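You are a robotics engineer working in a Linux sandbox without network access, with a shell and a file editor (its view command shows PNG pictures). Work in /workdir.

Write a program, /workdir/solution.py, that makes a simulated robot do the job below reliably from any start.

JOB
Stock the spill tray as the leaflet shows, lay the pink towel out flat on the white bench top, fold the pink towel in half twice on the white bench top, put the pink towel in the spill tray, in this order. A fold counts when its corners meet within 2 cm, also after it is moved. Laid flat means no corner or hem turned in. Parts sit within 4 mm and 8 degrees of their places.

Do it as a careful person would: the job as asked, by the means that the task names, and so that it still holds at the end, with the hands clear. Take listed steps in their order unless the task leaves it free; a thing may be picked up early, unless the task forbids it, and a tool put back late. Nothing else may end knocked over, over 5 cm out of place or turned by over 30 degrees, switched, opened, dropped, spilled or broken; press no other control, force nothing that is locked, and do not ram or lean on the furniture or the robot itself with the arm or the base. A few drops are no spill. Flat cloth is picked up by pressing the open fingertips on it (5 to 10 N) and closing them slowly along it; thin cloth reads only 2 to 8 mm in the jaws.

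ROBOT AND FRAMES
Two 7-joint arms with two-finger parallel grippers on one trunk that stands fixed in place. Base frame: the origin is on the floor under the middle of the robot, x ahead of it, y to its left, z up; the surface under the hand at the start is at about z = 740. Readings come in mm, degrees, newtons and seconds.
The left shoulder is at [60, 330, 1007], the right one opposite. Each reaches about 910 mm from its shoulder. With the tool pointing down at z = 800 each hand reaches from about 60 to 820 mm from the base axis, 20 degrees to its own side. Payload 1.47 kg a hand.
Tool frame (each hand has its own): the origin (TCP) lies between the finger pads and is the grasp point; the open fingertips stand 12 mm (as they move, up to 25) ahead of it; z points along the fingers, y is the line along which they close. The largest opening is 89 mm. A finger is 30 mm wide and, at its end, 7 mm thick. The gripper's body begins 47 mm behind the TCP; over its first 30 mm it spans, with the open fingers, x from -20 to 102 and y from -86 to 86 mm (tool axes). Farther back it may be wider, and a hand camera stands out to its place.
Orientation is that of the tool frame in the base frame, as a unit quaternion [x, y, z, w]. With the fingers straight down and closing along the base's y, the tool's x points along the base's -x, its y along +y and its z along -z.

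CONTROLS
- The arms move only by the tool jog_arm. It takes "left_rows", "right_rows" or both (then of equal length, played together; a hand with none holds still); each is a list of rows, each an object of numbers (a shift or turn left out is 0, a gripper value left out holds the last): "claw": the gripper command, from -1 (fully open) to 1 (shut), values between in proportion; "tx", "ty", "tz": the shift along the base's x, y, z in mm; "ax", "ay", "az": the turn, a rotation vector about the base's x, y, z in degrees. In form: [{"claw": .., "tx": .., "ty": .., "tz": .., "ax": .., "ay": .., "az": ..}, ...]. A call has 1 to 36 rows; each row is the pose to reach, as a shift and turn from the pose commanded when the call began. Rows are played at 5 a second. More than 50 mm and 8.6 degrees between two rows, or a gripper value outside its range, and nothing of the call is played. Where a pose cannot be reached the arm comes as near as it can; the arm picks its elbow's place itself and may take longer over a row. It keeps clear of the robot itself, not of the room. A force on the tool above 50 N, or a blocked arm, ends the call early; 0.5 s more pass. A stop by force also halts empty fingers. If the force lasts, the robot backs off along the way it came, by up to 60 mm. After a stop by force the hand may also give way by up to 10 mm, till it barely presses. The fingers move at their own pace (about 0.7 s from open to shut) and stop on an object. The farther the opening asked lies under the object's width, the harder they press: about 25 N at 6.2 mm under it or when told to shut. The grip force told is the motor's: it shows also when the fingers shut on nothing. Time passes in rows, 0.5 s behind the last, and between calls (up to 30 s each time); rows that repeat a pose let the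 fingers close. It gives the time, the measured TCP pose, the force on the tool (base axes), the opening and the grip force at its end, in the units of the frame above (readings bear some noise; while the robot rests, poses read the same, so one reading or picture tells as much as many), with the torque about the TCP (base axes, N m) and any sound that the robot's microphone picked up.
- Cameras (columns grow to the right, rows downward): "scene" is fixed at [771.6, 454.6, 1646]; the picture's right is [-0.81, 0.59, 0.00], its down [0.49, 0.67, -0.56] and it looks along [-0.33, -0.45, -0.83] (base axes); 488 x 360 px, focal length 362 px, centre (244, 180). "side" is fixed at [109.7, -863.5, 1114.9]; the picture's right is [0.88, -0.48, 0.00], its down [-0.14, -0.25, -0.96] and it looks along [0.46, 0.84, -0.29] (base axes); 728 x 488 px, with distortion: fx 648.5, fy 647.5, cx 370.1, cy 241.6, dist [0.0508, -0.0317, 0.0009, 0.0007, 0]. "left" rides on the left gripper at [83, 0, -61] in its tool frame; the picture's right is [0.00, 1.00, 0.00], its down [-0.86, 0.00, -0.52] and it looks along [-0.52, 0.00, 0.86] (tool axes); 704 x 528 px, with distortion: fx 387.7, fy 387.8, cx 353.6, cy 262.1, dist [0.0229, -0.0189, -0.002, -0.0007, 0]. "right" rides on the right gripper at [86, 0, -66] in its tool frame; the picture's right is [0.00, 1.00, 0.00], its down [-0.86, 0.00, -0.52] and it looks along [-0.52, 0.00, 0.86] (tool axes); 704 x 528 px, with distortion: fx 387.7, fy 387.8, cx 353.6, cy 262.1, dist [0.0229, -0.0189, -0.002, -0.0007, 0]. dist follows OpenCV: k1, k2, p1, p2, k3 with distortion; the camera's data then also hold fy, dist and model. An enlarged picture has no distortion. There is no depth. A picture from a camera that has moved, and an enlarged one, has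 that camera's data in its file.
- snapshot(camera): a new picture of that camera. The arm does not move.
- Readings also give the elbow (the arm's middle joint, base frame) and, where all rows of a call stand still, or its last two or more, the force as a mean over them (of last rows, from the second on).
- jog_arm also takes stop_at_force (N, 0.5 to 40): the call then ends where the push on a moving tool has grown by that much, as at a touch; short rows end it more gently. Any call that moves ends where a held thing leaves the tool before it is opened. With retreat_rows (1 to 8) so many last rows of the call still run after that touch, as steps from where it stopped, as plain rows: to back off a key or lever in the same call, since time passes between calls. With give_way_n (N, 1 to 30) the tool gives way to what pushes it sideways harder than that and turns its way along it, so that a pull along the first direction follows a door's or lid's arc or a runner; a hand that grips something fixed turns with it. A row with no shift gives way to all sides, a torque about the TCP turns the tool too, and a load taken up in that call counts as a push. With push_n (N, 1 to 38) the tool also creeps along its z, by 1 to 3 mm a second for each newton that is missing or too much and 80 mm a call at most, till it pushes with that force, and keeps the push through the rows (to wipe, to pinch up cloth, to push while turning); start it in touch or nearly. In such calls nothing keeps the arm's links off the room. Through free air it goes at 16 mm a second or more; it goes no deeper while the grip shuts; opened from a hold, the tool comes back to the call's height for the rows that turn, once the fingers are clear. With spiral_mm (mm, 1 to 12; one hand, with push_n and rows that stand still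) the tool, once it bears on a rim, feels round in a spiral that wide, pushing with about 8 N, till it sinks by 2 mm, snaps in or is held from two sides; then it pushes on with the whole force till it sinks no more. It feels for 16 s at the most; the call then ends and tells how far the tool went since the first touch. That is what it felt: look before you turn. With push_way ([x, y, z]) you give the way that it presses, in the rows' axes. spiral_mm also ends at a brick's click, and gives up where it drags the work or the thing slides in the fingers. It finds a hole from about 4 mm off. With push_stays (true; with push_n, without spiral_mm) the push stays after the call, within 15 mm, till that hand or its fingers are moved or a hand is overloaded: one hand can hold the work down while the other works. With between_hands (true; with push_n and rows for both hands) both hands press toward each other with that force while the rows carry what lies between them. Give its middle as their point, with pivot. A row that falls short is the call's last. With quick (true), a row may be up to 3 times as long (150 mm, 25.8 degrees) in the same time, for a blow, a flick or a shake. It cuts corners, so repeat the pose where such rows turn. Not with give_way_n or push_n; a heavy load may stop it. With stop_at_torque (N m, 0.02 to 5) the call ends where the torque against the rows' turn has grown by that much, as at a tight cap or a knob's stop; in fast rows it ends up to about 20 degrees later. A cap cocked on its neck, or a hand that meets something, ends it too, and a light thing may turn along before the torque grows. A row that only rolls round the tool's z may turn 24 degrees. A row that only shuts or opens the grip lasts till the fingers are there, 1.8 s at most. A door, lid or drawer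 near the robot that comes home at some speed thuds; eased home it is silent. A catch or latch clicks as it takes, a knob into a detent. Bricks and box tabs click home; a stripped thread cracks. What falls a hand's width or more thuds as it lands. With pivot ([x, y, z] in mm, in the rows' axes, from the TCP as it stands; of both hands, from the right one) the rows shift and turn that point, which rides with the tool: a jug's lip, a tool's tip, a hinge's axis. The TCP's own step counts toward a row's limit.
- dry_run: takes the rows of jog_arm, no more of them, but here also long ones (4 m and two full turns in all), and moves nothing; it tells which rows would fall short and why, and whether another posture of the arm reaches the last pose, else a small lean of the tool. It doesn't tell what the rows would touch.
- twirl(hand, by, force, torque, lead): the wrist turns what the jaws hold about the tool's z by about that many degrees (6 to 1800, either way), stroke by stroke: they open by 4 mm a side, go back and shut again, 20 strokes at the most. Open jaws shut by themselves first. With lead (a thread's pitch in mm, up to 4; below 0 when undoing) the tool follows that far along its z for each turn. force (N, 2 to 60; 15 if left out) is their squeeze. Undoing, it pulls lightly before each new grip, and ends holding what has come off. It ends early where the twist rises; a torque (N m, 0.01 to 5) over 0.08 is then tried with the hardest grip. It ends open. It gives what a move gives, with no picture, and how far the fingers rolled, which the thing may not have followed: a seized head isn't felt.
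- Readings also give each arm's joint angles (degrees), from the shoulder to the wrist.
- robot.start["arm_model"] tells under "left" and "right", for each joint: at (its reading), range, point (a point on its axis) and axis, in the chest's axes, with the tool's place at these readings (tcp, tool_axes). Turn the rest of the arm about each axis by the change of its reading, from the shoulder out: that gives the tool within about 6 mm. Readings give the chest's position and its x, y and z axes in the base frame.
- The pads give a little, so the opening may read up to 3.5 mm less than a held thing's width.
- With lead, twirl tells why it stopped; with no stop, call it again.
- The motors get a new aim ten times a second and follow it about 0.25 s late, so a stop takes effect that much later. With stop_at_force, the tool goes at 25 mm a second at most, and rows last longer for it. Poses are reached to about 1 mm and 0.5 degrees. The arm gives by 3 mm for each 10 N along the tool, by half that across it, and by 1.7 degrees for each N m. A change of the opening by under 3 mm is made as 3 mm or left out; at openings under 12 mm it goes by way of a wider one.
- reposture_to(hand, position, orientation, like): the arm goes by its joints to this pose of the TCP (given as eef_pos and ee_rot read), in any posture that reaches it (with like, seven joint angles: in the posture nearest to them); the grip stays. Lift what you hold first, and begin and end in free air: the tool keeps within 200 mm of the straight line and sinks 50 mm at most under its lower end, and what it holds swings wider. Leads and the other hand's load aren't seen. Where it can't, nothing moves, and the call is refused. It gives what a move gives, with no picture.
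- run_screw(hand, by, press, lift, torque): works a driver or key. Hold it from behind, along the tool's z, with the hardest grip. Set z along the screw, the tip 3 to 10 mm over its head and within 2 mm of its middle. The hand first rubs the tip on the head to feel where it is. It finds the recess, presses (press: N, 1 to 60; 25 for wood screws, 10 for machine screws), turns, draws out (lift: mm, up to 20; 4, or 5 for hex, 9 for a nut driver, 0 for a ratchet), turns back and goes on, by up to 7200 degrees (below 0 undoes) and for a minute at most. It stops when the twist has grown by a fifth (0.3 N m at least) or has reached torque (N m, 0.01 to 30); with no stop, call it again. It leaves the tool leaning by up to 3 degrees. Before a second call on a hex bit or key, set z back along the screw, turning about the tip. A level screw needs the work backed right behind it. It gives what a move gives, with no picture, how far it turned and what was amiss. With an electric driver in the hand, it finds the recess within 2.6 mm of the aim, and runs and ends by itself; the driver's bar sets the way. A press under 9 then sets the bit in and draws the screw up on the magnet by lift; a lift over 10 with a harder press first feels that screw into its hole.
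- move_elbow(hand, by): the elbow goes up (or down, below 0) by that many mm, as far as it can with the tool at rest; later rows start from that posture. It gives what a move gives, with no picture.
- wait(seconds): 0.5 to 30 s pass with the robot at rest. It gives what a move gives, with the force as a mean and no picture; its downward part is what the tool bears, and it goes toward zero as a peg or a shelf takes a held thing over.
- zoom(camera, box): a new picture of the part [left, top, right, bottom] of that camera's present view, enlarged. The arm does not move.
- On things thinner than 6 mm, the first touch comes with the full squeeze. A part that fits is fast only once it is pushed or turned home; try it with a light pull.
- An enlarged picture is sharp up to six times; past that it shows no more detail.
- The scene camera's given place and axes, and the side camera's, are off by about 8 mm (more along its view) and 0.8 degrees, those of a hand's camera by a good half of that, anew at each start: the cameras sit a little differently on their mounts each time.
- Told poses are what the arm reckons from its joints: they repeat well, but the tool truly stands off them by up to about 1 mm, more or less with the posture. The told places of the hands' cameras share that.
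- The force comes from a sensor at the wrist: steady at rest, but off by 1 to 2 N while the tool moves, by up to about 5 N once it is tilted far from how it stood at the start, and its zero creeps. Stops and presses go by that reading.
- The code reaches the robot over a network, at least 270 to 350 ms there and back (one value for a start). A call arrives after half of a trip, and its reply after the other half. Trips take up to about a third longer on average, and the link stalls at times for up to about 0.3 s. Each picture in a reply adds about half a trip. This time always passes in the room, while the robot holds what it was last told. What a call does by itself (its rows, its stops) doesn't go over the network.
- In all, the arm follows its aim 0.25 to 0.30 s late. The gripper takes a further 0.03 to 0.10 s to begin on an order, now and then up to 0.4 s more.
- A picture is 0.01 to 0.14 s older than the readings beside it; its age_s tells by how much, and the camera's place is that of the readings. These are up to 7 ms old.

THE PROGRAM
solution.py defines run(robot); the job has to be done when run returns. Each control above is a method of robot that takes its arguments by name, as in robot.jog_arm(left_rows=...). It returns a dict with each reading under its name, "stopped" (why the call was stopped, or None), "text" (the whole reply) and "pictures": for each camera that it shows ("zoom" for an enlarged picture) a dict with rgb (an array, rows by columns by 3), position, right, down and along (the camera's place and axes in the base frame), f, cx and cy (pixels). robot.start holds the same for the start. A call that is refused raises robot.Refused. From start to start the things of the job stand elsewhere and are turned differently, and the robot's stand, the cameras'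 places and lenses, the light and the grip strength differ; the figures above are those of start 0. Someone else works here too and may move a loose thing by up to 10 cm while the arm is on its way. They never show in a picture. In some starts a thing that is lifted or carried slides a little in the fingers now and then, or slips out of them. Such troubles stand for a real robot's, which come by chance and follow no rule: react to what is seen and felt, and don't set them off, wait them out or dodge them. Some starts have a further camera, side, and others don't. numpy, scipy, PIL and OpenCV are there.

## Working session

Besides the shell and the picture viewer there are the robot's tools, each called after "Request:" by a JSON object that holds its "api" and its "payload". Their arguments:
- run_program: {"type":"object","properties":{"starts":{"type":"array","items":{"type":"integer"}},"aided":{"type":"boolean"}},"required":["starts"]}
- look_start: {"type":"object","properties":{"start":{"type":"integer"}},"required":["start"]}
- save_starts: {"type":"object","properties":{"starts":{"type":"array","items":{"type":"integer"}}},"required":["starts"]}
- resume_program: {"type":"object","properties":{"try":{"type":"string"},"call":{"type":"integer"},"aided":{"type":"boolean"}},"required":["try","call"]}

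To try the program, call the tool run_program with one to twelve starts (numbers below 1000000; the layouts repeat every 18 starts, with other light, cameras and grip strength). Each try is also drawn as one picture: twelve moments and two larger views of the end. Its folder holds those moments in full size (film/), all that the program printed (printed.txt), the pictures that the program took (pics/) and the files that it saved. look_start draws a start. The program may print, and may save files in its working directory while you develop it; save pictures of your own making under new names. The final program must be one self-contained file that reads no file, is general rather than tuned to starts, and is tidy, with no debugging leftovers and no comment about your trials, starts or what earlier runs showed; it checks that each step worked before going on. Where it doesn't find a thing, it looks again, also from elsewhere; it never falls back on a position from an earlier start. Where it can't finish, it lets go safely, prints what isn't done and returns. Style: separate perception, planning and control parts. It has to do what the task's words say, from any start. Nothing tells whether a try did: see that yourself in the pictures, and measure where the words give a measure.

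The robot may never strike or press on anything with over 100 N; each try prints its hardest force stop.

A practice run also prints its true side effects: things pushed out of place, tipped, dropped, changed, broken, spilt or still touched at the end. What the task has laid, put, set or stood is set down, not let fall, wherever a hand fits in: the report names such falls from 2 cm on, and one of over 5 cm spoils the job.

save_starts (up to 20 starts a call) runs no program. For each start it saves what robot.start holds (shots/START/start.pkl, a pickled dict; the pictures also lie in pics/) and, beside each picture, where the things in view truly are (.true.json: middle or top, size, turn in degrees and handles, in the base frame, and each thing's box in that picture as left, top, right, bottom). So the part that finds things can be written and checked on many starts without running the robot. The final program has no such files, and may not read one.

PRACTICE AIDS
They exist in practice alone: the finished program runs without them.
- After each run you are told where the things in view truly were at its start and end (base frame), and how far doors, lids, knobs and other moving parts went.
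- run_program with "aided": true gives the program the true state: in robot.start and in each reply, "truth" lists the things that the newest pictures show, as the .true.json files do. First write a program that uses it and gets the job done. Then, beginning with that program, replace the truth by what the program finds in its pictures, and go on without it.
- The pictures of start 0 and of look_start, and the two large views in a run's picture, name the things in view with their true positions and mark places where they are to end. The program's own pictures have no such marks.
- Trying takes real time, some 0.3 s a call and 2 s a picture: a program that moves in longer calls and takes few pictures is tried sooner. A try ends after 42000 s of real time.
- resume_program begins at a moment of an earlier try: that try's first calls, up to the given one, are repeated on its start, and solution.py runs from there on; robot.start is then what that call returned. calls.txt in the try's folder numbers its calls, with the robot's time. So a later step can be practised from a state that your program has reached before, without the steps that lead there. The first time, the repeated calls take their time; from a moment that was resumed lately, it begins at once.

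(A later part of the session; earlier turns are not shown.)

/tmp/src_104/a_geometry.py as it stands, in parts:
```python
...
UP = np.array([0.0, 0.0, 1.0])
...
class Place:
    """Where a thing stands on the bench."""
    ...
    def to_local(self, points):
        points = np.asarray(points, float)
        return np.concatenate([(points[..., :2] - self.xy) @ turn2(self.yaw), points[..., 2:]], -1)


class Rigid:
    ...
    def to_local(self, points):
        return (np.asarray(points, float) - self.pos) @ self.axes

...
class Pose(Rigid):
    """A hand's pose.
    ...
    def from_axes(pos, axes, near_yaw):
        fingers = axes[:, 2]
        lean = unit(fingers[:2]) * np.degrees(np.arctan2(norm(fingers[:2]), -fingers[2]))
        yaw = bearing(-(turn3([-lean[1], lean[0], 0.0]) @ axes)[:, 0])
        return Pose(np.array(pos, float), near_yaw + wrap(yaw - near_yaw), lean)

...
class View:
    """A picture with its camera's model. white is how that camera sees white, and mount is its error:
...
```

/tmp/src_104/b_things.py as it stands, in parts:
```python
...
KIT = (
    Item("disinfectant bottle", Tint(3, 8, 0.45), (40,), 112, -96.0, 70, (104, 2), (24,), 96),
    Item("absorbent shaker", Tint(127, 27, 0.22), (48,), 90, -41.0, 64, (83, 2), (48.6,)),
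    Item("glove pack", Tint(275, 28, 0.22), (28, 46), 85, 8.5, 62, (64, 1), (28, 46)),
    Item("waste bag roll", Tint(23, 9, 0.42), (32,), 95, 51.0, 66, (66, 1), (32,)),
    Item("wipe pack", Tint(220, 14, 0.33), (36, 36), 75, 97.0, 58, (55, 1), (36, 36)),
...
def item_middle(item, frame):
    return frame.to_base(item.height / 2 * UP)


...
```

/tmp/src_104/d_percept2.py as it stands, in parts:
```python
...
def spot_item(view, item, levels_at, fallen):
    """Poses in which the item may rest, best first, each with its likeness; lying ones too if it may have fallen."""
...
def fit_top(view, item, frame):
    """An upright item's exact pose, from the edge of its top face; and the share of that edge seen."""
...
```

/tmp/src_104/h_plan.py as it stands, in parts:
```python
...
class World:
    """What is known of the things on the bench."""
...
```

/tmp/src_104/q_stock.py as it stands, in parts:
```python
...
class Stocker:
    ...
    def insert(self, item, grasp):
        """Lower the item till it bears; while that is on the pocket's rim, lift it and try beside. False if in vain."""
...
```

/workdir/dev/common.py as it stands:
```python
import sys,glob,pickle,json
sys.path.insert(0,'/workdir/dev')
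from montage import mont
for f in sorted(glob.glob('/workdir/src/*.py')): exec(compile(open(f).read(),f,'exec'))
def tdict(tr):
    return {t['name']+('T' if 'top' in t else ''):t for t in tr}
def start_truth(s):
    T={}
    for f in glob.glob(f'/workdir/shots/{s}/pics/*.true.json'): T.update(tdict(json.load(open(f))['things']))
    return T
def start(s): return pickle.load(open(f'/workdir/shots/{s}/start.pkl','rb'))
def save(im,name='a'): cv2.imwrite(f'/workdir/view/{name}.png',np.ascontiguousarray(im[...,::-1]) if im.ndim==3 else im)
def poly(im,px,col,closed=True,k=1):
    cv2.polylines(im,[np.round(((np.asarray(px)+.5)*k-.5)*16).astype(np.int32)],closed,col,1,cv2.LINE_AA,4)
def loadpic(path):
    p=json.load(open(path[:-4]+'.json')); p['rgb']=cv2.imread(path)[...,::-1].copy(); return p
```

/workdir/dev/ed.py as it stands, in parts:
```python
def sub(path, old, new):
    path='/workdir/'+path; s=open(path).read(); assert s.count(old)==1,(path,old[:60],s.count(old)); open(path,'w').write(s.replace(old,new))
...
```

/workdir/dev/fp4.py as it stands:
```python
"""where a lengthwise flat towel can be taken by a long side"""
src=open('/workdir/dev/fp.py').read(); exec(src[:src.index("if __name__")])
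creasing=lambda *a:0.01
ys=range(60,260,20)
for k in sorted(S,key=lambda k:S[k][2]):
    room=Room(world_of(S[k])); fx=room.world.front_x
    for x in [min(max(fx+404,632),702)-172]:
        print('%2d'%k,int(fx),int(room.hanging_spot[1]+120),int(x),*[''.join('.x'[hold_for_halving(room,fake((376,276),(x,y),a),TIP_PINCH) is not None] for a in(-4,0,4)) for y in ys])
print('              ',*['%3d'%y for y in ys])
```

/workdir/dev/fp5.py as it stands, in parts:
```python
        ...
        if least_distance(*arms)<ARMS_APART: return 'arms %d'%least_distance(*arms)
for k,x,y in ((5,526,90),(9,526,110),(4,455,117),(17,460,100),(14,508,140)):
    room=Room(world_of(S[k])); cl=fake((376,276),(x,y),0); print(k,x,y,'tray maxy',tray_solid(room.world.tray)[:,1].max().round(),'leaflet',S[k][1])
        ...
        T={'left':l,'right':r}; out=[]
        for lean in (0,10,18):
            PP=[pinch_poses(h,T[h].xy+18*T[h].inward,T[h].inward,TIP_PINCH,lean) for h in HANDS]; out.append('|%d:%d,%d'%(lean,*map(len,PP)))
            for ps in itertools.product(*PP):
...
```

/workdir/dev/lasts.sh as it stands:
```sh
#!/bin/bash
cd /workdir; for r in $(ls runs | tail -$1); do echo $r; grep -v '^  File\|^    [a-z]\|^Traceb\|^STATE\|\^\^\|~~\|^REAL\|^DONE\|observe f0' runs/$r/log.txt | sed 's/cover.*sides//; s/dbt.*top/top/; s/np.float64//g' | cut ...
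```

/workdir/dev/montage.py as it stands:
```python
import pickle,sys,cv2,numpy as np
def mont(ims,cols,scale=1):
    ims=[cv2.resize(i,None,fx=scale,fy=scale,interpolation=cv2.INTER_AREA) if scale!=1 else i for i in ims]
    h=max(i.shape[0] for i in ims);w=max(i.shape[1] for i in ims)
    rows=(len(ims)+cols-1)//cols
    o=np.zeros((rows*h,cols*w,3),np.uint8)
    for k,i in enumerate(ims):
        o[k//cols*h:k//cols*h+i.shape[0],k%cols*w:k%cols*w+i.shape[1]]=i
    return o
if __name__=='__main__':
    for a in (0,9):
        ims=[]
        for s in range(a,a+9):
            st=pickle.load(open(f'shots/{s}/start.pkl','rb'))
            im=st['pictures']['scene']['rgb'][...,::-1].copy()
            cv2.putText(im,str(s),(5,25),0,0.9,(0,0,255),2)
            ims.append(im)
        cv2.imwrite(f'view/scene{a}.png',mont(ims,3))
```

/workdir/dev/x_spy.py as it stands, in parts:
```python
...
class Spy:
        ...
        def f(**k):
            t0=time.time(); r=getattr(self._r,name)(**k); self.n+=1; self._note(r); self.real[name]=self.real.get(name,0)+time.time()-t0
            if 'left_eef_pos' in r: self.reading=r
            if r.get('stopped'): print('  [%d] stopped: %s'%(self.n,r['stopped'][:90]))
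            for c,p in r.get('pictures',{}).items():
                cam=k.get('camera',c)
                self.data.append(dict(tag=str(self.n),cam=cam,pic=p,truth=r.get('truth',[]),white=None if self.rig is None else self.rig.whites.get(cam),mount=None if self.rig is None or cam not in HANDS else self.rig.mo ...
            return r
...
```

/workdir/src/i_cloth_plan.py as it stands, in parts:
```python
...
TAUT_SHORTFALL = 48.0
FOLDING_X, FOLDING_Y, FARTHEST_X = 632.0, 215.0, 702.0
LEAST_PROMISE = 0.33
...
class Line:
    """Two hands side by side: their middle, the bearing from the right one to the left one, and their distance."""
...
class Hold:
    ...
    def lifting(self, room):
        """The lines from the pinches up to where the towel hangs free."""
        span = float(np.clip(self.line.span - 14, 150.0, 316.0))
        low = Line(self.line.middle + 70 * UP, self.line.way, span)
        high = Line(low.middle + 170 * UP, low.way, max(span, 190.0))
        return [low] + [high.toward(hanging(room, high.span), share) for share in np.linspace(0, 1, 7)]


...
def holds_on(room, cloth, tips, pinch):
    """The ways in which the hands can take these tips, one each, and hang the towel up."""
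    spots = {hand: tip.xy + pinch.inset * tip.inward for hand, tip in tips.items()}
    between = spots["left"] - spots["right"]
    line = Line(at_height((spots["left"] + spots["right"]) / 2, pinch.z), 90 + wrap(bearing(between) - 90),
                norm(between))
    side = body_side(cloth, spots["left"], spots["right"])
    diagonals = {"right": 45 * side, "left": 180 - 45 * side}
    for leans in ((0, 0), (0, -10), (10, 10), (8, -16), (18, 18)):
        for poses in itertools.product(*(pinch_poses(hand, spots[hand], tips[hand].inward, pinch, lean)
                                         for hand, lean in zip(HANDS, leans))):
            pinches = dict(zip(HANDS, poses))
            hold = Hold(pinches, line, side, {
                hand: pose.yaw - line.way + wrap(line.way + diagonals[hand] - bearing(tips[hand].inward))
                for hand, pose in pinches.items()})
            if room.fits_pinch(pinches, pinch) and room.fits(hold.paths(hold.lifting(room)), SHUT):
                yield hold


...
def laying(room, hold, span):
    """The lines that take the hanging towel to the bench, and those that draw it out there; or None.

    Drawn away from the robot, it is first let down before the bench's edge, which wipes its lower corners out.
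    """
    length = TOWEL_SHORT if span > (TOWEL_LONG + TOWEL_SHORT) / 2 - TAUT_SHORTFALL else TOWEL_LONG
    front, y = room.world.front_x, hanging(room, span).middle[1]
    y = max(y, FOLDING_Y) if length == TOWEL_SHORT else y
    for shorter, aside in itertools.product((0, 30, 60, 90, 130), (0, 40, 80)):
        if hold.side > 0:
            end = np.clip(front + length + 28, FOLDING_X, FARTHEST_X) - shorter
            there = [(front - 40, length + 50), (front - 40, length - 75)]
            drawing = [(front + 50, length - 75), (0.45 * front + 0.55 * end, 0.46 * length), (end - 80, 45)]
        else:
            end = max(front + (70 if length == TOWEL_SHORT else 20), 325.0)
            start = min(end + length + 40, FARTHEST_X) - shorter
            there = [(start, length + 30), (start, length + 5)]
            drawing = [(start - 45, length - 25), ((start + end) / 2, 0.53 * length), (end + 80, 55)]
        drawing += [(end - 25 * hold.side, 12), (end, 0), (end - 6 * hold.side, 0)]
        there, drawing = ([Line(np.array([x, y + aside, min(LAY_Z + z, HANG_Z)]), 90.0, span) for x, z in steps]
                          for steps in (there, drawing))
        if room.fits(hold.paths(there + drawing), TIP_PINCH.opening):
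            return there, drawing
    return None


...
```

```bash
cd /workdir && python3 - <<'EOF'
import sys; sys.path.insert(0,'dev')
from ed import *
P='src/i_cloth_plan.py'
sub(P,"(8, -16), (18, 18)):","(8, -16), (18, 18), (16, -22)):")
sub('dev/fp4.py',"[min(max(fx+404,632),702)-172]","[min(fx+396,702)-172]")
sub('dev/fp4.py',"S[k][2])","S[k][2])[:10]")
sub('dev/fp5.py',"((5,526,90),(9,526,110),(4,455,117),(17,460,100),(14,508,140))","((4,442,117),(17,442,100))")
sub('dev/fp5.py',"for lean in (0,10,18):","for lean in (0,-10,-16,-22):")
sub('dev/fp5.py',"TIP_PINCH,lean) for h","TIP_PINCH,lean if h=='right' else max(-lean-8,0)) for h")
EOF
python3 dev/fp4.py; python3 dev/fp5.py | head -6
```

```text
11 216 90 440 xxx xxx xxx xxx xxx xxx xxx xxx xxx x..
 3 216 90 440 xxx xxx xxx xxx xxx xxx xxx xxx xxx x..
 4 216 117 440 ..x ..x ... ... ... ... ... ... ... ...
13 218 90 442 xxx xxx xxx xxx xxx xxx xxx xxx xxx x..
16 218 90 442 xxx xxx xxx xxx xxx xxx xxx xxx xxx x..
 2 218 90 442 ..x ..x ... ... ... ... ..x xxx xxx x..
12 218 90 442 xxx xxx xxx xxx xxx xxx xxx xxx xxx x..
 6 218 98 442 x.x x.x x.. x.x xxx xxx xxx xxx xxx x..
17 220 90 444 ..x ..x ... ... x.x xxx xxx xxx xx. ...
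 1 268 90 492 xxx xxx xxx xxx xxx xxx x.. ... ... ...
                60  80 100 120 140 160 180 200 220 240
4 442 117 tray maxy -62.0 leaflet [736.0, -86.0, -92.0]
   [254. -21.] [630. -21.] |0:2,2 obst |-10:2,2 obst |-16:2,2 obst |-22:2,2 obst 0
   [630. 255.] [254. 255.] |0:2,2 arms 55 |-10:2,2 arms 83 |-16:2,2 hov:None |-22:2,2 hov:None 0
17 442 100 tray maxy -126.0 leaflet [728.0, -194.0, -96.0]
   [254. -38.] [630. -38.] |0:2,2 obst |-10:2,2 obst |-16:2,2 obst |-22:2,2 obst 0
   [630. 238.] [254. 238.] |0:2,2 arms 66 |-10:2,2 hov:None |-16:2,2 hov:None |-22:2,2 hov:None 0
```

```bash
cd /workdir && python3 - <<'EOF'
import sys; sys.path.insert(0,'dev')
from ed import *
P='src/i_cloth_plan.py'
sub(P,"(8, -16), (18, 18), (16, -22)):","(8, -16), (18, 18)):")
sub(P,"low = Line(self.line.middle + 70 * UP, self.line.way, span)","low = Line(self.line.middle + 70 * UP, max(self.line.way, 18.0), span)")
sub(P,"end = np.clip(front + length + 28, FOLDING_X, FARTHEST_X) - shorter","end = np.clip(front + length + 22, NEAREST_X, FARTHEST_X) - shorter")
sub(P,"FOLDING_X, FOLDING_Y, FARTHEST_X = 632.0, 215.0, 702.0","FOLDING_Y, NEAREST_X, FARTHEST_X = 215.0, 610.0, 702.0")
sub('dev/fp4.py',"S[k][2])[:10]","S[k][2])[1::2]")
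EOF
grep -n FOLDING_X src/*.py; python3 dev/fp4.py; sed -i 's/\[1::2\]/[0::2]/' dev/fp4.py; python3 dev/fp4.py | head -5
```

```text
 3 216 90 440 xxx xxx xxx xxx xxx xxx xxx xxx xx. x..
13 218 90 442 xxx xxx xxx xxx xxx xxx xxx xxx xx. x..
 2 218 90 442 xxx xxx xxx xxx .xx ..x ..x xxx xx. x..
 6 218 98 442 xxx xxx xxx xxx xxx xxx xxx xxx xx. x..
 1 268 90 492 xxx xxx xxx xxx xxx xxx x.x ... ... ...
 0 268 90 492 xxx xxx xxx xxx xxx xxx x.x ... ... ...
 8 318 90 530 xxx xxx xxx xxx .xx ..x ..x ... ... ...
10 320 90 530 xxx xxx xxx xxx .xx ..x ..x ... ... ...
 7 320 90 530 xxx xxx xxx xxx .xx ..x ..x ... ... ...
                60  80 100 120 140 160 180 200 220 240
11 216 90 440 xxx xxx xxx xxx xxx xxx xxx xxx xx. x..
 4 216 117 440 xxx xxx xxx xxx .xx ..x ... ... ... ...
16 218 90 442 xxx xxx xxx xxx xxx xxx xxx xxx xx. x..
12 218 90 442 xxx xxx xxx xxx xxx xxx xxx xxx xx. x..
17 220 90 444 xxx xxx xxx xxx xxx xxx xxx xxx xx. ...
```

```bash
cd /workdir && sed -n '/STOCKED absorbent/,$p' runs/101_start65/log.txt | sed 's/np.float64//g; s/array//g' | cut -c1-150 | head -50; sed -n 1,90p src/h_plan.py | grep -v '^\s*$'; sed -n 155,330p src/h_plan.py | grep -v '^\s*$'
```

```text
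STOCKED absorbent shaker [ 0.6 -0.9  0. ] 0.0 up | z744 tilt0 235.5 118
  [120 t240] measure ('right', 'glove pa', '[0.  0.7 0.5] 0.4 up | z740 tilt0')
  [122 t243] measure ('right', 'glove pa', '[0.  0.5 0.5] 0.3 up | z740 tilt0')
  [125 t250] take ('right', True, 'lean', 0, True)
  [126] stopped: stopped in row 11 (right hand): the held thing left the tool; the commanded pose is now th
  [131 t258] measure ('right', 'glove pa', '[0.1 0.2 0.5] -0.2 up | z740 tilt0')
  [133 t261] measure ('right', 'glove pa', '[-0.1  0.4  0.5] 0.3 up | z740 tilt0')
  [135 t264] measure ('right', 'glove pa', '[-0.3  0.1  0.5] 0.1 up | z740 tilt0')
  [140 t274] take ('right', True, 'lean', 0, True)
  [141] stopped: stopped in row 30 (right hand): the held thing left the tool; the commanded pose is now th
  [146 t286] measure ('right', 'glove pa', None)
  [159 t309] search [-10.9 -58.1 -19. ] -26.0 LYING 89 | z744 tilt0
  [163 t319] measure ('right', 'glove pa', None)
  [163 t319] take ('right', False, 'lean', 0, False)
  [175 t337] search [-10.4 -55.5 -19. ] -26.0 LYING 89 | z744 tilt0
  [179 t347] measure ('right', 'glove pa', '[ 3.4 -6.   0.5] -0.2 up | z744 tilt0')
  [179 t347] take ('right', False, 'lean', 52, False)
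  [181 t352] measure ('right', 'glove pa', None)
  [181 t352] take ('right', False, 'lean', 0, True)
  [193 t372] search [-10.7 -56.4 -19. ] -26.0 LYING 89 | z744 tilt0
  [197 t382] measure ('right', 'glove pa', '[ 3.7 -5.9  0.5] -0.2 up | z744 tilt0')
  [197 t382] take ('right', False, 'lean', 52, False)
  [199 t388] measure ('right', 'glove pa', None)
  [199 t388] take ('right', False, 'lean', 0, True)
  [211 t407] search [-11.2 -57.1 -19. ] -26.0 LYING 89 | z744 tilt0
  [215 t417] measure ('right', 'glove pa', '[ 3.3 -5.7  0.5] -0.2 up | z744 tilt0')
  [215 t417] take ('right', False, 'lean', 52, False)
  [217 t423] measure ('right', 'glove pa', None)
  [217 t423] take ('right', False, 'lean', 0, True)
  [229 t444] search [ -9.9 -55.  -19. ] -26.0 LYING 89 | z744 tilt0
  [233 t454] measure ('right', 'glove pa', '[ 3.6 -6.1  0.5] -0.1 up | z744 tilt0')
  [233 t454] take ('right', False, 'lean', 52, False)
  [235 t459] measure ('right', 'glove pa', None)
  [235 t459] take ('right', False, 'lean', 0, True)
  [247 t480] search [-10.  -55.5 -19. ] -26.0 LYING 89 | z744 tilt0
  [251 t491] measure ('right', 'glove pa', '[ 3.3 -6.   0.5] -0.2 up | z744 tilt0')
  [251 t491] take ('right', False, 'lean', 52, False)
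  [253 t496] measure ('right', 'glove pa', None)
  [253 t496] take ('right', False, 'lean', 0, True)
  [265 t516] search [-10.1 -54.6 -19. ] -26.0 LYING 89 | z744 tilt0
  [269 t527] measure ('right', 'glove pa', '[ 2.9 -4.8  0.5] -0.2 up | z744 tilt0')
  [269 t527] take ('right', False, 'lean', 52, False)
Traceback (most recent call last):
  File "solution.py", line 2921, in run
    do_stock(spy,w); print('TOWEL from',spy.n); spy.data=[]; f=Folder(w); trace_towel(spy,w,f); cycle(spy,w,f,vary,SECONDS)
    ~~~~~~~~^^^^^^^
  File "solution.py", line 2701, in do_stock
    st.stock(it); print('STOCKED',it.name,spy.ferr(it,w.world.pocket(it)),w.rig.reading['time'],spy.n)
    ~~~~~~~~^^^^
  File "solution.py", line 2085, in stock
# ======================================================================================
# Planning: what is where, reach and clearance
# ======================================================================================
SHOULDER = {hand: np.array([60.0, 330.0 * SIDE[hand], 1007.0]) for hand in HANDS}
ARM_SPAN = (150.0, 634.0)
WRIST_BEHIND_TCP, WRIST_OFFSET = 247.0, 76.0
CAMERA_IN_TOOL = np.array([85.0, 0.0, -63.0])
HIGH_Z = 1100.0
ROOM_TO_SLIDE = 30.0
@dataclass
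class World:
    """What is known of the things on the bench."""
    tray: Place = None
    leaflet: Place = None
    front_x: float = None
    towel: np.ndarray = None
    loose: dict = field(default_factory=dict)
    stocked: list = field(default_factory=list)
    @property
    def well(self):
        return self.tray.to_base(rectangle(WELL_SIZE, WELL_CENTRE))
    def pocket(self, item):
        """The item's pose when it is seated."""
        return Frame(self.tray.to_base([item.pocket_x, POCKET_Y, TRAY_FLOOR]), turn3(self.tray.yaw * UP))
    def stocked_solids(self):
        return [self.pocket(item).to_base(item_solid(item)) for item in self.stocked]
    def solids(self, but=(), towel=True, tray=True):
        found = [frame.to_base(item_solid(item)) for item, frame in self.loose.items() if item not in but]
        found += self.stocked_solids() + [self.leaflet.to_base(leaflet_solid())]
        if tray:
            found += tray_parts(self.tray)
        if towel and self.towel is not None:
            found.append(prism(self.towel, BENCH_Z, BENCH_Z + 60))
        return found
    def levels_at(self, xy):
        """The heights at which a thing about here could rest; none if it is off the bench or out of reach."""
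        if (xy[0] < self.front_x - 25 or min(norm(xy - SHOULDER[hand][:2]) for hand in HANDS) > 880
                or outside_by(rectangle(LEAFLET_FOOT), self.leaflet.to_local(xy))[0] < -15):
            return []
        on_tray = self.tray.to_local(xy)
        if outside_by(rectangle(TRAY_SIZE), on_tray)[0] < 0:
            return [TRAY_FLOOR] + [TRAY_TOP] * int(on_tray[1] > 35)
        if self.towel is not None and outside_by(self.towel, xy)[0] < -15:
            return [BENCH_Z, BENCH_Z + 20, BENCH_Z + 40]
        return [BENCH_Z]
class Obstacles:
    def __init__(self, solids):
        self.faces = [np.unique(ConvexHull(solid).equations.round(4), axis=0) for solid in solids]
    def gap(self, points):
        """The least distance from these points to any obstacle, or a little less."""
        points = np.reshape(points, (-1, 3))
        return min((float((points @ f[:, :3].T + f[:, 3]).max(1).min()) for f in self.faces), default=np.inf)
class Relief:
    """How high a point has to be, over each spot of the bench, to keep a margin from all that stands there."""
    def __init__(self, solids, margin=18.0):
        self.grid = LevelMap((-200, -1100), (1300, 1100), margin / 3)
        self.tops = np.full(self.grid.points.shape[:2], BENCH_Z + margin)
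        disc = cv2.getStructuringElement(cv2.MORPH_ELLIPSE, (7, 7))
        for solid in solids:
            near = cv2.dilate(self.grid.fill(hull_of(solid[:, :2])).astype(np.uint8), disc) > 0
            faces = ConvexHull(solid).equations
            faces = faces[faces[:, 2] > 0.1]
            tops = ((margin - faces[:, 3] - self.grid.points[near] @ faces[:, :2].T) / faces[:, 2]).min(1)
            self.tops[near] = np.maximum(self.tops[near], tops)
    def lift(self, points):
        """How far these points have to rise, all together, to be clear."""
        cells = np.clip(np.round(self.grid.to_cells(points)).astype(int), 0, np.array(self.tops.shape[::-1]) - 1)
        return float((self.tops[cells[..., 1], cells[..., 0]] - points[..., 2]).max())
def block(xs, ys, zs, spacing=15.0):
    axes = [np.linspace(low, high, int(np.ceil(abs(high - low) / spacing)) + 1) for low, high in (xs, ys, zs)]
    return np.stack(np.meshgrid(*axes), -1).reshape(-1, 3)
def viewing(hand, point, height, yaw, aside=0.0, slant=17.0):
    """A pose whose camera is that high over the point and has it in the clear part of its picture."""
    forward = heading(yaw)
    eye = np.asarray(point)[:2] - height * np.tan(np.radians(slant)) * forward + aside * across(forward)
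    pos = at_height(eye + CAMERA_IN_TOOL[0] * forward, point[2] + height + CAMERA_IN_TOOL[2])
    return drawn_in(hand, Pose(pos, wound(hand, pos, yaw)))
def aiming(hand, pos, point, twist=0.0, slant=17.0):
    """A pose at pos that leans toward a far point, to have it in the clear part of its picture."""
    way = np.asarray(point) - pos
    lean = max(np.degrees(np.arctan2(norm(way[:2]) + 60.0, 60.0 - way[2])) - slant, 0.0)
    return drawn_in(hand, Pose(np.array(pos, float), wound(hand, pos, bearing(way) + twist), lean * unit(way[:2])))
# ======================================================================================
# Planning: moving the items
# ======================================================================================
LOOK_BACK = 115.0
LEANS = (0, 10, -10, 18, -18, 26, -26, 34, 42)
@dataclass(frozen=True)
class Grasp:
    """A hand's pose on an item; held is the item's pose in the tool frame."""
    hand: str
    pose: Pose
    width: float
    held: Frame
    cost: float = 0.0
    @property
    def opening(self):
        return min(self.width + 34.0, 89.0)
    def backed_off(self, distance):
        return self.pose.shifted(-distance * self.pose.axes[:, 2])
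    def pose_for(self, frame, near_yaw):
        """The hand's pose that brings the held item to this pose."""
        axes = frame.axes @ self.held.axes.T
        return Pose.from_axes(frame.pos - axes @ self.held.pos, axes, near_yaw)
def upright_holds(item, frame, leans):
    """Place, yaw, lean, width and cost of each way to hold an upright item."""
    if item.is_round:
        sides = [(yaw, item.size[0]) for yaw in np.arange(0.0, 360.0, 15.0)]
    else:
        sides = [(frame.yaw + 90 * k, item.size[(k + 1) % 2]) for k in range(4)]
    return [(frame.to_base((item.grip_height + abs(lean) / 4) * UP), yaw, lean * heading(yaw), width,
             abs(lean) + 10 * (lean < 0)) for (yaw, width), lean in itertools.product(sides, leans)]
def lying_holds(item, frame):
    """The same for a lying item: from its top end at a slant, to stand it up, or else from above, to turn it;
    where the arm does not reach that far, leaning across it."""
    level = frame.to_base(item_solid(item))[:, 2].min()
    width = item.size[-1 if abs(frame.axes[2, 0]) > 0.7 else 0]
    ways = [(0.62, 0, -52, 0), (0.62, 0, -44, 10)]
    ways += [(share, turn, lean, 100 + abs(lean + 30) / 3 + 50 * abs(share - 0.5))
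             for share in (0.15, 0.3, 0.5, 0.66) for turn in (0, 180) for lean in (0, -15, -30, 25)]
    spots = [frame.to_base(way[0] * item.height * UP) for way in ways]
    holds = [(at_height(spot, max(spot[2], level + 30)), frame.yaw + turn, lean * heading(frame.yaw + turn), width, cost)
             for spot, (_, turn, lean, cost) in zip(spots, ways)]
    for share, yaw, way in itertools.product((0.5, 0.3), (frame.yaw, frame.yaw + 180), (50, 90, 130, -50, -90, -130)):
        spot = frame.to_base(share * item.height * UP)
        lean = 20 * heading(yaw + way) / abs(heading(way)[1])
        fingers = Pose(spot, yaw, lean).axes[:, 2]
        holds.append((spot + (level + 34 - spot[2]) / fingers[2] * fingers, yaw, lean, width, 150 + norm(lean) - share))
    return holds
def grasps(world, hand, item, frame, for_pocket=False, count=None):
    """Ways for a hand to take an item, best first, among all or the first so many kinds of hold;
    for the pocket, only those from straight above that fit it."""
    hard = Obstacles(world.solids(but=[item], towel=False))
    soft = Obstacles(world.solids(but=[item]))
    if frame.is_upright:
        holds = upright_holds(item, frame, (0,) if for_pocket else LEANS)
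    else:
        holds = [] if for_pocket else lying_holds(item, frame)
    found = []
    for pos, yaw, lean, width, cost in holds[:count]:
        pose = Pose(pos, wound(hand, pos, yaw), lean)
        grasp = Grasp(hand, pose, width, pose.relative(frame))
        if for_pocket and width != item.size[-1]:
            continue
        if not all(can_take(hand, p) for p in (pose, pose.shifted(60 * UP), grasp.backed_off(LOOK_BACK))):
            continue
        swept = np.array([grasp.backed_off(d).to_base(hand_points(grasp.opening)) for d in (0, 30, 70, LOOK_BACK)])
        gap = hard.gap(swept)
        if gap > 4:
            cost += 2 * max(25 - gap, 0) + max(10 - soft.gap(swept), 0) + abs(pose.yaw - middle_yaw(hand, pos)) / 40
            found.append(replace(grasp, cost=cost))
    return sorted(found, key=lambda grasp: grasp.cost)
def pocket_pose(world, item):
    """The right hand's pose with the item seated: fingers across the rack, camera where it has most room."""
    pos = world.pocket(item).to_base(item.grip_height * UP)
    obstacles = Obstacles(world.solids(but=[item], towel=False, tray=False))
    options = []
    for turn in (180.0, 0.0):
        pose = Pose(pos, wound("right", pos, world.tray.yaw + turn))
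        if can_take("right", pose):
            options.append((obstacles.gap(pose.to_base(hand_points(item.size[-1] + 16))), pose))
    if not options:
        raise Trouble(f"the pocket of the {item.name} is out of reach")
    return max(options, key=lambda option: min(option[0], 7.0))[1]
def righting(grasp):
    """The turn that sets the held item upright; None if the hand cannot lean that far."""
    turn = turn_onto(grasp.pose.carrying(grasp.held).axes[:, 2], UP)
    return turn if (turn @ grasp.pose.axes)[2, 2] < -0.62 else None
def is_handy(world, item, frame):
    """Whether an upright item can be taken for its pocket, or a lying one to be set upright."""
    if frame.is_upright:
        return bool(grasps(world, "right", item, frame, for_pocket=True))
    options = [grasp for hand in HANDS for grasp in grasps(world, hand, item, frame, count=2)]
    return any(righting(grasp) is not None and grasp.cost < 45 for grasp in options)
def relay_pose(world, item, grasp):
    """The pose that sets the held item down: upright if the hand can do that, or else as it is in a better place,
    or else where it was."""
    axes, turn = grasp.pose.carrying(grasp.held).axes, righting(grasp)
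    upright = [] if turn is None else setting_down(world, item, grasp, turn @ axes)
    return next(itertools.chain(upright, setting_down(world, item, grasp, axes)), grasp.pose)
def setting_down(world, item, grasp, axes):
    """Poses that set the held item down free on the bench, tilted as these axes are, where it is handy; best first."""
    stands = axes[2, 2] > 0.9
    others = [hull_of(solid[:, :2]) for solid in world.solids(but=[item], tray=False) + [tray_solid(world.tray)]]
    spots = LevelMap((world.front_x + 70, -420), (720, 400), 20.0 if stands else 30.0).points.reshape(-1, 2)
    room = np.min([outside_by(outline, spots) for outline in others], 0) - (item.radius if stands else item.height / 2)
    way = np.linalg.norm(spots - grasp.pose.pos[:2], axis=1)
    obstacles = Obstacles(world.solids(but=[item], towel=False))
    points = hand_points(grasp.opening)
    for index in np.argsort(way / 12 - np.minimum(room, 75)):
        xy = spots[index]
        taker = "right" if in_reach("right", Pose(at_height(xy + 12 * unit(xy), 940.0), 0.0)) else "left"
        if room[index] < 15 or stands and taker == "left":
            continue
        first = 0.0 if stands else bearing(SHOULDER[taker][:2] - xy) - bearing(axes[:, 2])
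        for turn in first + np.array([0, -30, 30, -60, 60, -90, 90, -125, 125, 180]):
            goal = resting(item, xy, turn3(turn * UP) @ axes)
            pose = grasp.pose_for(goal, middle_yaw(grasp.hand, xy))
            if (can_take(grasp.hand, pose) and in_reach(grasp.hand, pose.shifted(100 * UP))
                    and pose.to_base(points)[:, 2].min() > BENCH_Z + 2
                    and obstacles.gap([pose.shifted(z * UP).to_base(points) for z in (0, 50, 100)]) > 12
                    and is_handy(world, item, goal)):
                yield pose
                break
def dragging(world, item, frame):
    """A hand, its pose with the shut fingertips on top of a lying item, and the shift that draws the item
    into the open; or None."""
    obstacles = Obstacles(world.solids(but=[item], towel=False))
    solid = frame.to_base(item_solid(item))
    axis = frame.to_base(np.linspace(0, item.height, 5)[:, None] * UP)
    points = hand_points(0.0)
    options = []
    for shift in (at_height(50 * heading(way), 0.0) for way in frame.yaw + np.arange(0, 360, 45)):
        gaps = [obstacles.gap(axis + share * shift) for share in (0, 0.3, 0.6, 1)]
        if min(gaps) < gaps[0] - 4:
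            continue
        for hand, spot, turn, lean in itertools.product(HANDS, axis[1:4], range(0, 360, 90), [(0, 0), *circle(50, count=8)]):
```

```bash
cd /workdir && wc -l src/*.py | tail -13 | tr '\n' ' '; grep -n "^def spot_item" -A52 src/*.py | cut -d- -f3- | grep -v '^\s*$'; grep -n "^def fit_top" -A24 src/*.py | cut -d- -f3-| grep -v '^\s*$'; cat > /tmp/g.py <<'EOF'
exec(open('/workdir/dev/common.py').read())
D={e['tag']:e for e in pickle.load(open('/workdir/runs/101_start65/data.pkl','rb'))}
T=tdict(D['181']['truth']); t=T['spill tray']; tray=Place(np.array(t['centre'][:2]),t['yaw'])
W=World(tray,Place(np.array([768.,-202]),-90),218.)
print(tray.to_local(T['glove pack']['centre']))
ims=[]
for k in('146','163','179','181'):
    e=D[k]; r=e['reading']; v=View(e['pic'],e['white'],e['mount'],Pose.from_axes(r['right_eef_pos'],Rotation.from_quat(r['right_ee_rot']).as_matrix(),0),r['right_opening'])
    print(k,[(round(s,2),f.is_upright,(item_middle(KIT[2],f)-T['glove pack']['centre']).round(),f.is_upright and round(fit_top(v,KIT[2],f)[1],2)) for s,f in spot_item(v,KIT[2],W.levels_at,True)[:3]]); ims.append(v.rgb)
save(mont(ims,4,0.6))
EOF
python3 /tmp/g.py
```

```text
   234 src/a_geometry.py    139 src/b_things.py    225 src/c_percept.py    224 src/d_percept2.py    144 src/e_cloth.py    337 src/h_plan.py    442 src/i_cloth_plan.py    154 src/m_control.py    141 src/p_bench.py    198 src/q_stock.py    343 src/r_towel.py     30 src/z_run.py   2611 total src/d_percept2.py:123:def spot_item(view, item, levels_at, fallen):
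    """Poses in which the item may rest, best first, each with its likeness; lying ones too if it may have fallen."""
    tinted = item_solid(item, tinted=True)
    found = []
    for blob in blobs(view, item):
        middle = middle_of(blob)
        rough = view.on_level(middle, BENCH_Z + tinted[:, 2].mean())
        if not 0.1 < area_of(blob) * view.pixel_size(rough) ** 2 / (item.tinted_size[0] * np.ptp(tinted[:, 2])) < 5:
            continue
        tries = []
        for level, axes in itertools.product(levels_at(rough[:2]), attitudes(item, fallen)):
            frame = resting(item, rough[:2], axes, level)
            z = frame.to_base(tinted)[:, 2].mean()
            for _ in range(2):
                drawn = middle_of(silhouette(view, frame.to_base(tinted)))
                frame = replace(frame, pos=frame.pos + view.on_level(middle, z) - view.on_level(drawn, z))
            tries.append((likeness(view, item, frame, blob) - (0.0 if frame.is_upright else 0.05), frame))
        if tries:
            score, frame = max(tries, key=lambda entry: entry[0])
            if not frame.is_upright and not item.tinted_from and mark_contrast(view, item, frame) < 0:
                frame = end_for_end(item, frame)
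            found.append((score, frame))
    return sorted(found, key=lambda entry: -entry[0])
def spot_in_hand(view, item, held):
    """Where a held item now sits in the tool frame: it may have slid down, or swung between the pads."""
    hand = view.hand_pose
    parts = [item_body(item), at_height(cross_section(item.tinted_size), item.height)]
    patches, tinted = blobs(view, item), tint_mask(view, item.tint)
    def moved(slide, swing):
        turn = turn3([0.0, swing, 0.0])
        return Frame(turn @ (held.pos - slide * hand.axes[2]), turn @ held.axes)
    def edges(frame):
        return edge_share(view, [hand.carrying(frame).to_base(part) for part in parts], 2.0)
    def colour(frame):
        solid = hand.carrying(frame).to_base(item_solid(item, tinted=True))
        if item.tinted_from:
            inside = tinted[covered_by(view, [solid])]
            return (inside.sum() + 0.8 * 2000) / (inside.size + 2000)
        drawn = hull_of(np.minimum(silhouette(view, solid), view.rgb.shape[1::-1]))
        return max([0.0] + [overlap(drawn, patch) for patch in patches])
    def best_of(swings):
        frames = [moved(slide, swing) for slide in np.arange(0.0, 47.0, 2.0) for swing in swings]
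        return max(frames, key=lambda frame: edges(frame) + colour(frame))
    slid = best_of([0.0])
    if edges(slid) > 0.6:
        return slid
src/d_percept2.py:206:def fit_top(view, item, frame):
    """An upright item's exact pose, from the edge of its top face; and the share of that edge seen."""
    def face(numbers):
        outline = cross_section(np.add(item.tinted_size, numbers[3]))
        return Place(numbers[:2], numbers[2]).to_base(at_height(outline, frame.pos[2] + item.height))
    image = np.dstack([tint_strength(view, item.tint), 0.4 * brightness(view)])
    values, share = fit_outline(view, image, face, [*frame.pos[:2], frame.yaw, 0.0],
                                np.array([50.0, 50.0, 0.01 if item.is_round else 50.0, 1.0]))
    return Frame(at_height(values, frame.pos[2]), turn3(values[2] * UP)), share if abs(values[3]) < 3.0 else 0.0
def is_seated(view, item, pocket):
    """Whether the picture shows the item's top where it is when the item stands in its pocket."""
    face = pocket.to_base(at_height(cross_section(item.tinted_size), item.height))
    top = covered_by(view, [face])
    tinted = tint_mask(view, replace(item.tint, least_saturation=0.6 * item.tint.least_saturation))
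    return bool(view.shows(view.project(face)).all() and tinted[top].mean() > 0.55
                and edge_share(view, [face], 3.0) > 0.6)
[ -4.98861609 -20.42336186 786.        ]
146 [(0.54, np.True_, array([-10.,  -1.,   0.]), 1.0)]
163 [(0.52, np.False_, array([  3.,  55., -19.]), np.False_)]
179 [(0.76, np.True_, array([ 2., -5.,  0.]), 0.67)]
181 [(0.5, np.True_, array([-13.,  -5.,   0.]), 0.22)]
```

View /workdir/view/a.png

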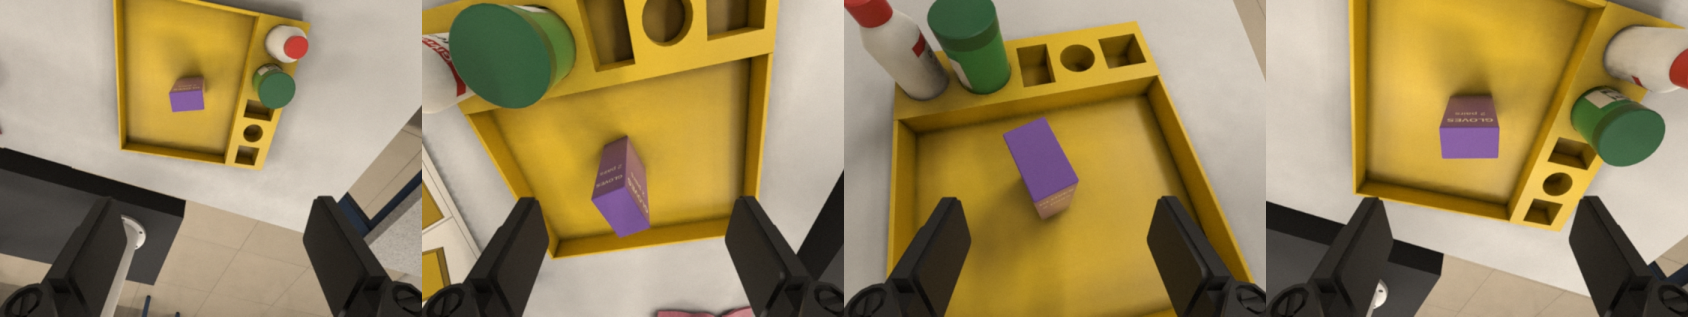

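```bash
cd /workdir && wc -l src/*.py && ls dev && cat dev/build.sh && cat src/z_run.py
```

```text
   234 src/a_geometry.py
   139 src/b_things.py
   225 src/c_percept.py
   224 src/d_percept2.py
   144 src/e_cloth.py
   337 src/h_plan.py
   442 src/i_cloth_plan.py
   154 src/m_control.py
   141 src/p_bench.py
   198 src/q_stock.py
   343 src/r_towel.py
    30 src/z_run.py
  2611 total
build.sh
cc.py
common.py
cover.py
crop.py
dec.py
ds.py
ed.py
f1.py
feas.py
fp.py
fp2.py
fp3.py
fp4.py
fp5.py
ft.py
held.py
kinds.py
l.py
last.sh
lasts.sh
lay.py
lg.sh
m2.py
m3.py
mc.py
mkset.py
montage.py
obs.py
obsv.py
old_i_cloth_plan.py.txt
old_r_towel.py.txt
peers.py
rcrop.py
res.sh
sets
show.py
sq.py
t1.py
t1.sh
t10.py
t11.py
t12.py
t13.py
t14.py
t15.py
t16.py
t17.py
t18.py
t19.py
t2.py
t2.sh
t3.py
t3.sh
t4.py
t5.py
t6.py
t7.py
t8.py
t9.py
tc.py
tl.sh
tt.py
v1.sh
v12.sh
var.sh
why.py
x_all.py
x_carry.py
x_carry_old.py
x_e1.py
x_e2.py
x_e3.py
x_e4.py
x_e5.py
x_e6.py
x_gather.py
x_loop.py
x_res.py
x_rs.py
x_spy.py
x_stock.py
x_towel.py
x_tw.py
x_var.py
zooms.py
zs.py
#!/bin/bash
# usage: build.sh [extra dev files]
cd /workdir; cat src/*.py "$@" > solution.py; python3 -m py_compile solution.py && wc -l solution.py


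# ======================================================================================
# The job as a whole
# ======================================================================================

def clear_hands(worker):
    """Set down whatever the hands still hold, let go of it, and take them out of the way."""
    rig = worker.rig
    for hand in HANDS:
        if rig.is_gripping(hand):
            rig.move(hand, rig.pose(hand).at_z(LAY_Z), stop_at_force=3, speed=25)
        rig.grip({hand: min(rig.opening(hand) + 30, FULL_OPENING)})
    for hand in HANDS:
        worker.park(hand)


def run(robot):
    worker = Worker(robot)
    stocker, folder = Stocker(worker), Folder(worker)
    try:
        worker.survey()
        for item in KIT:
            stocker.stock(item)
        folder.finish()
        print("Done: the tray is stocked, and the folded towel lies in it.")
    except (Trouble, robot.Refused) as trouble:
        undone = [f"put the {item.name} in its pocket" for item in KIT if item not in worker.world.stocked]
        print(f"Stopped: {trouble}. Not done: {'; '.join(undone + folder.steps_left())}.")
    clear_hands(worker)
```

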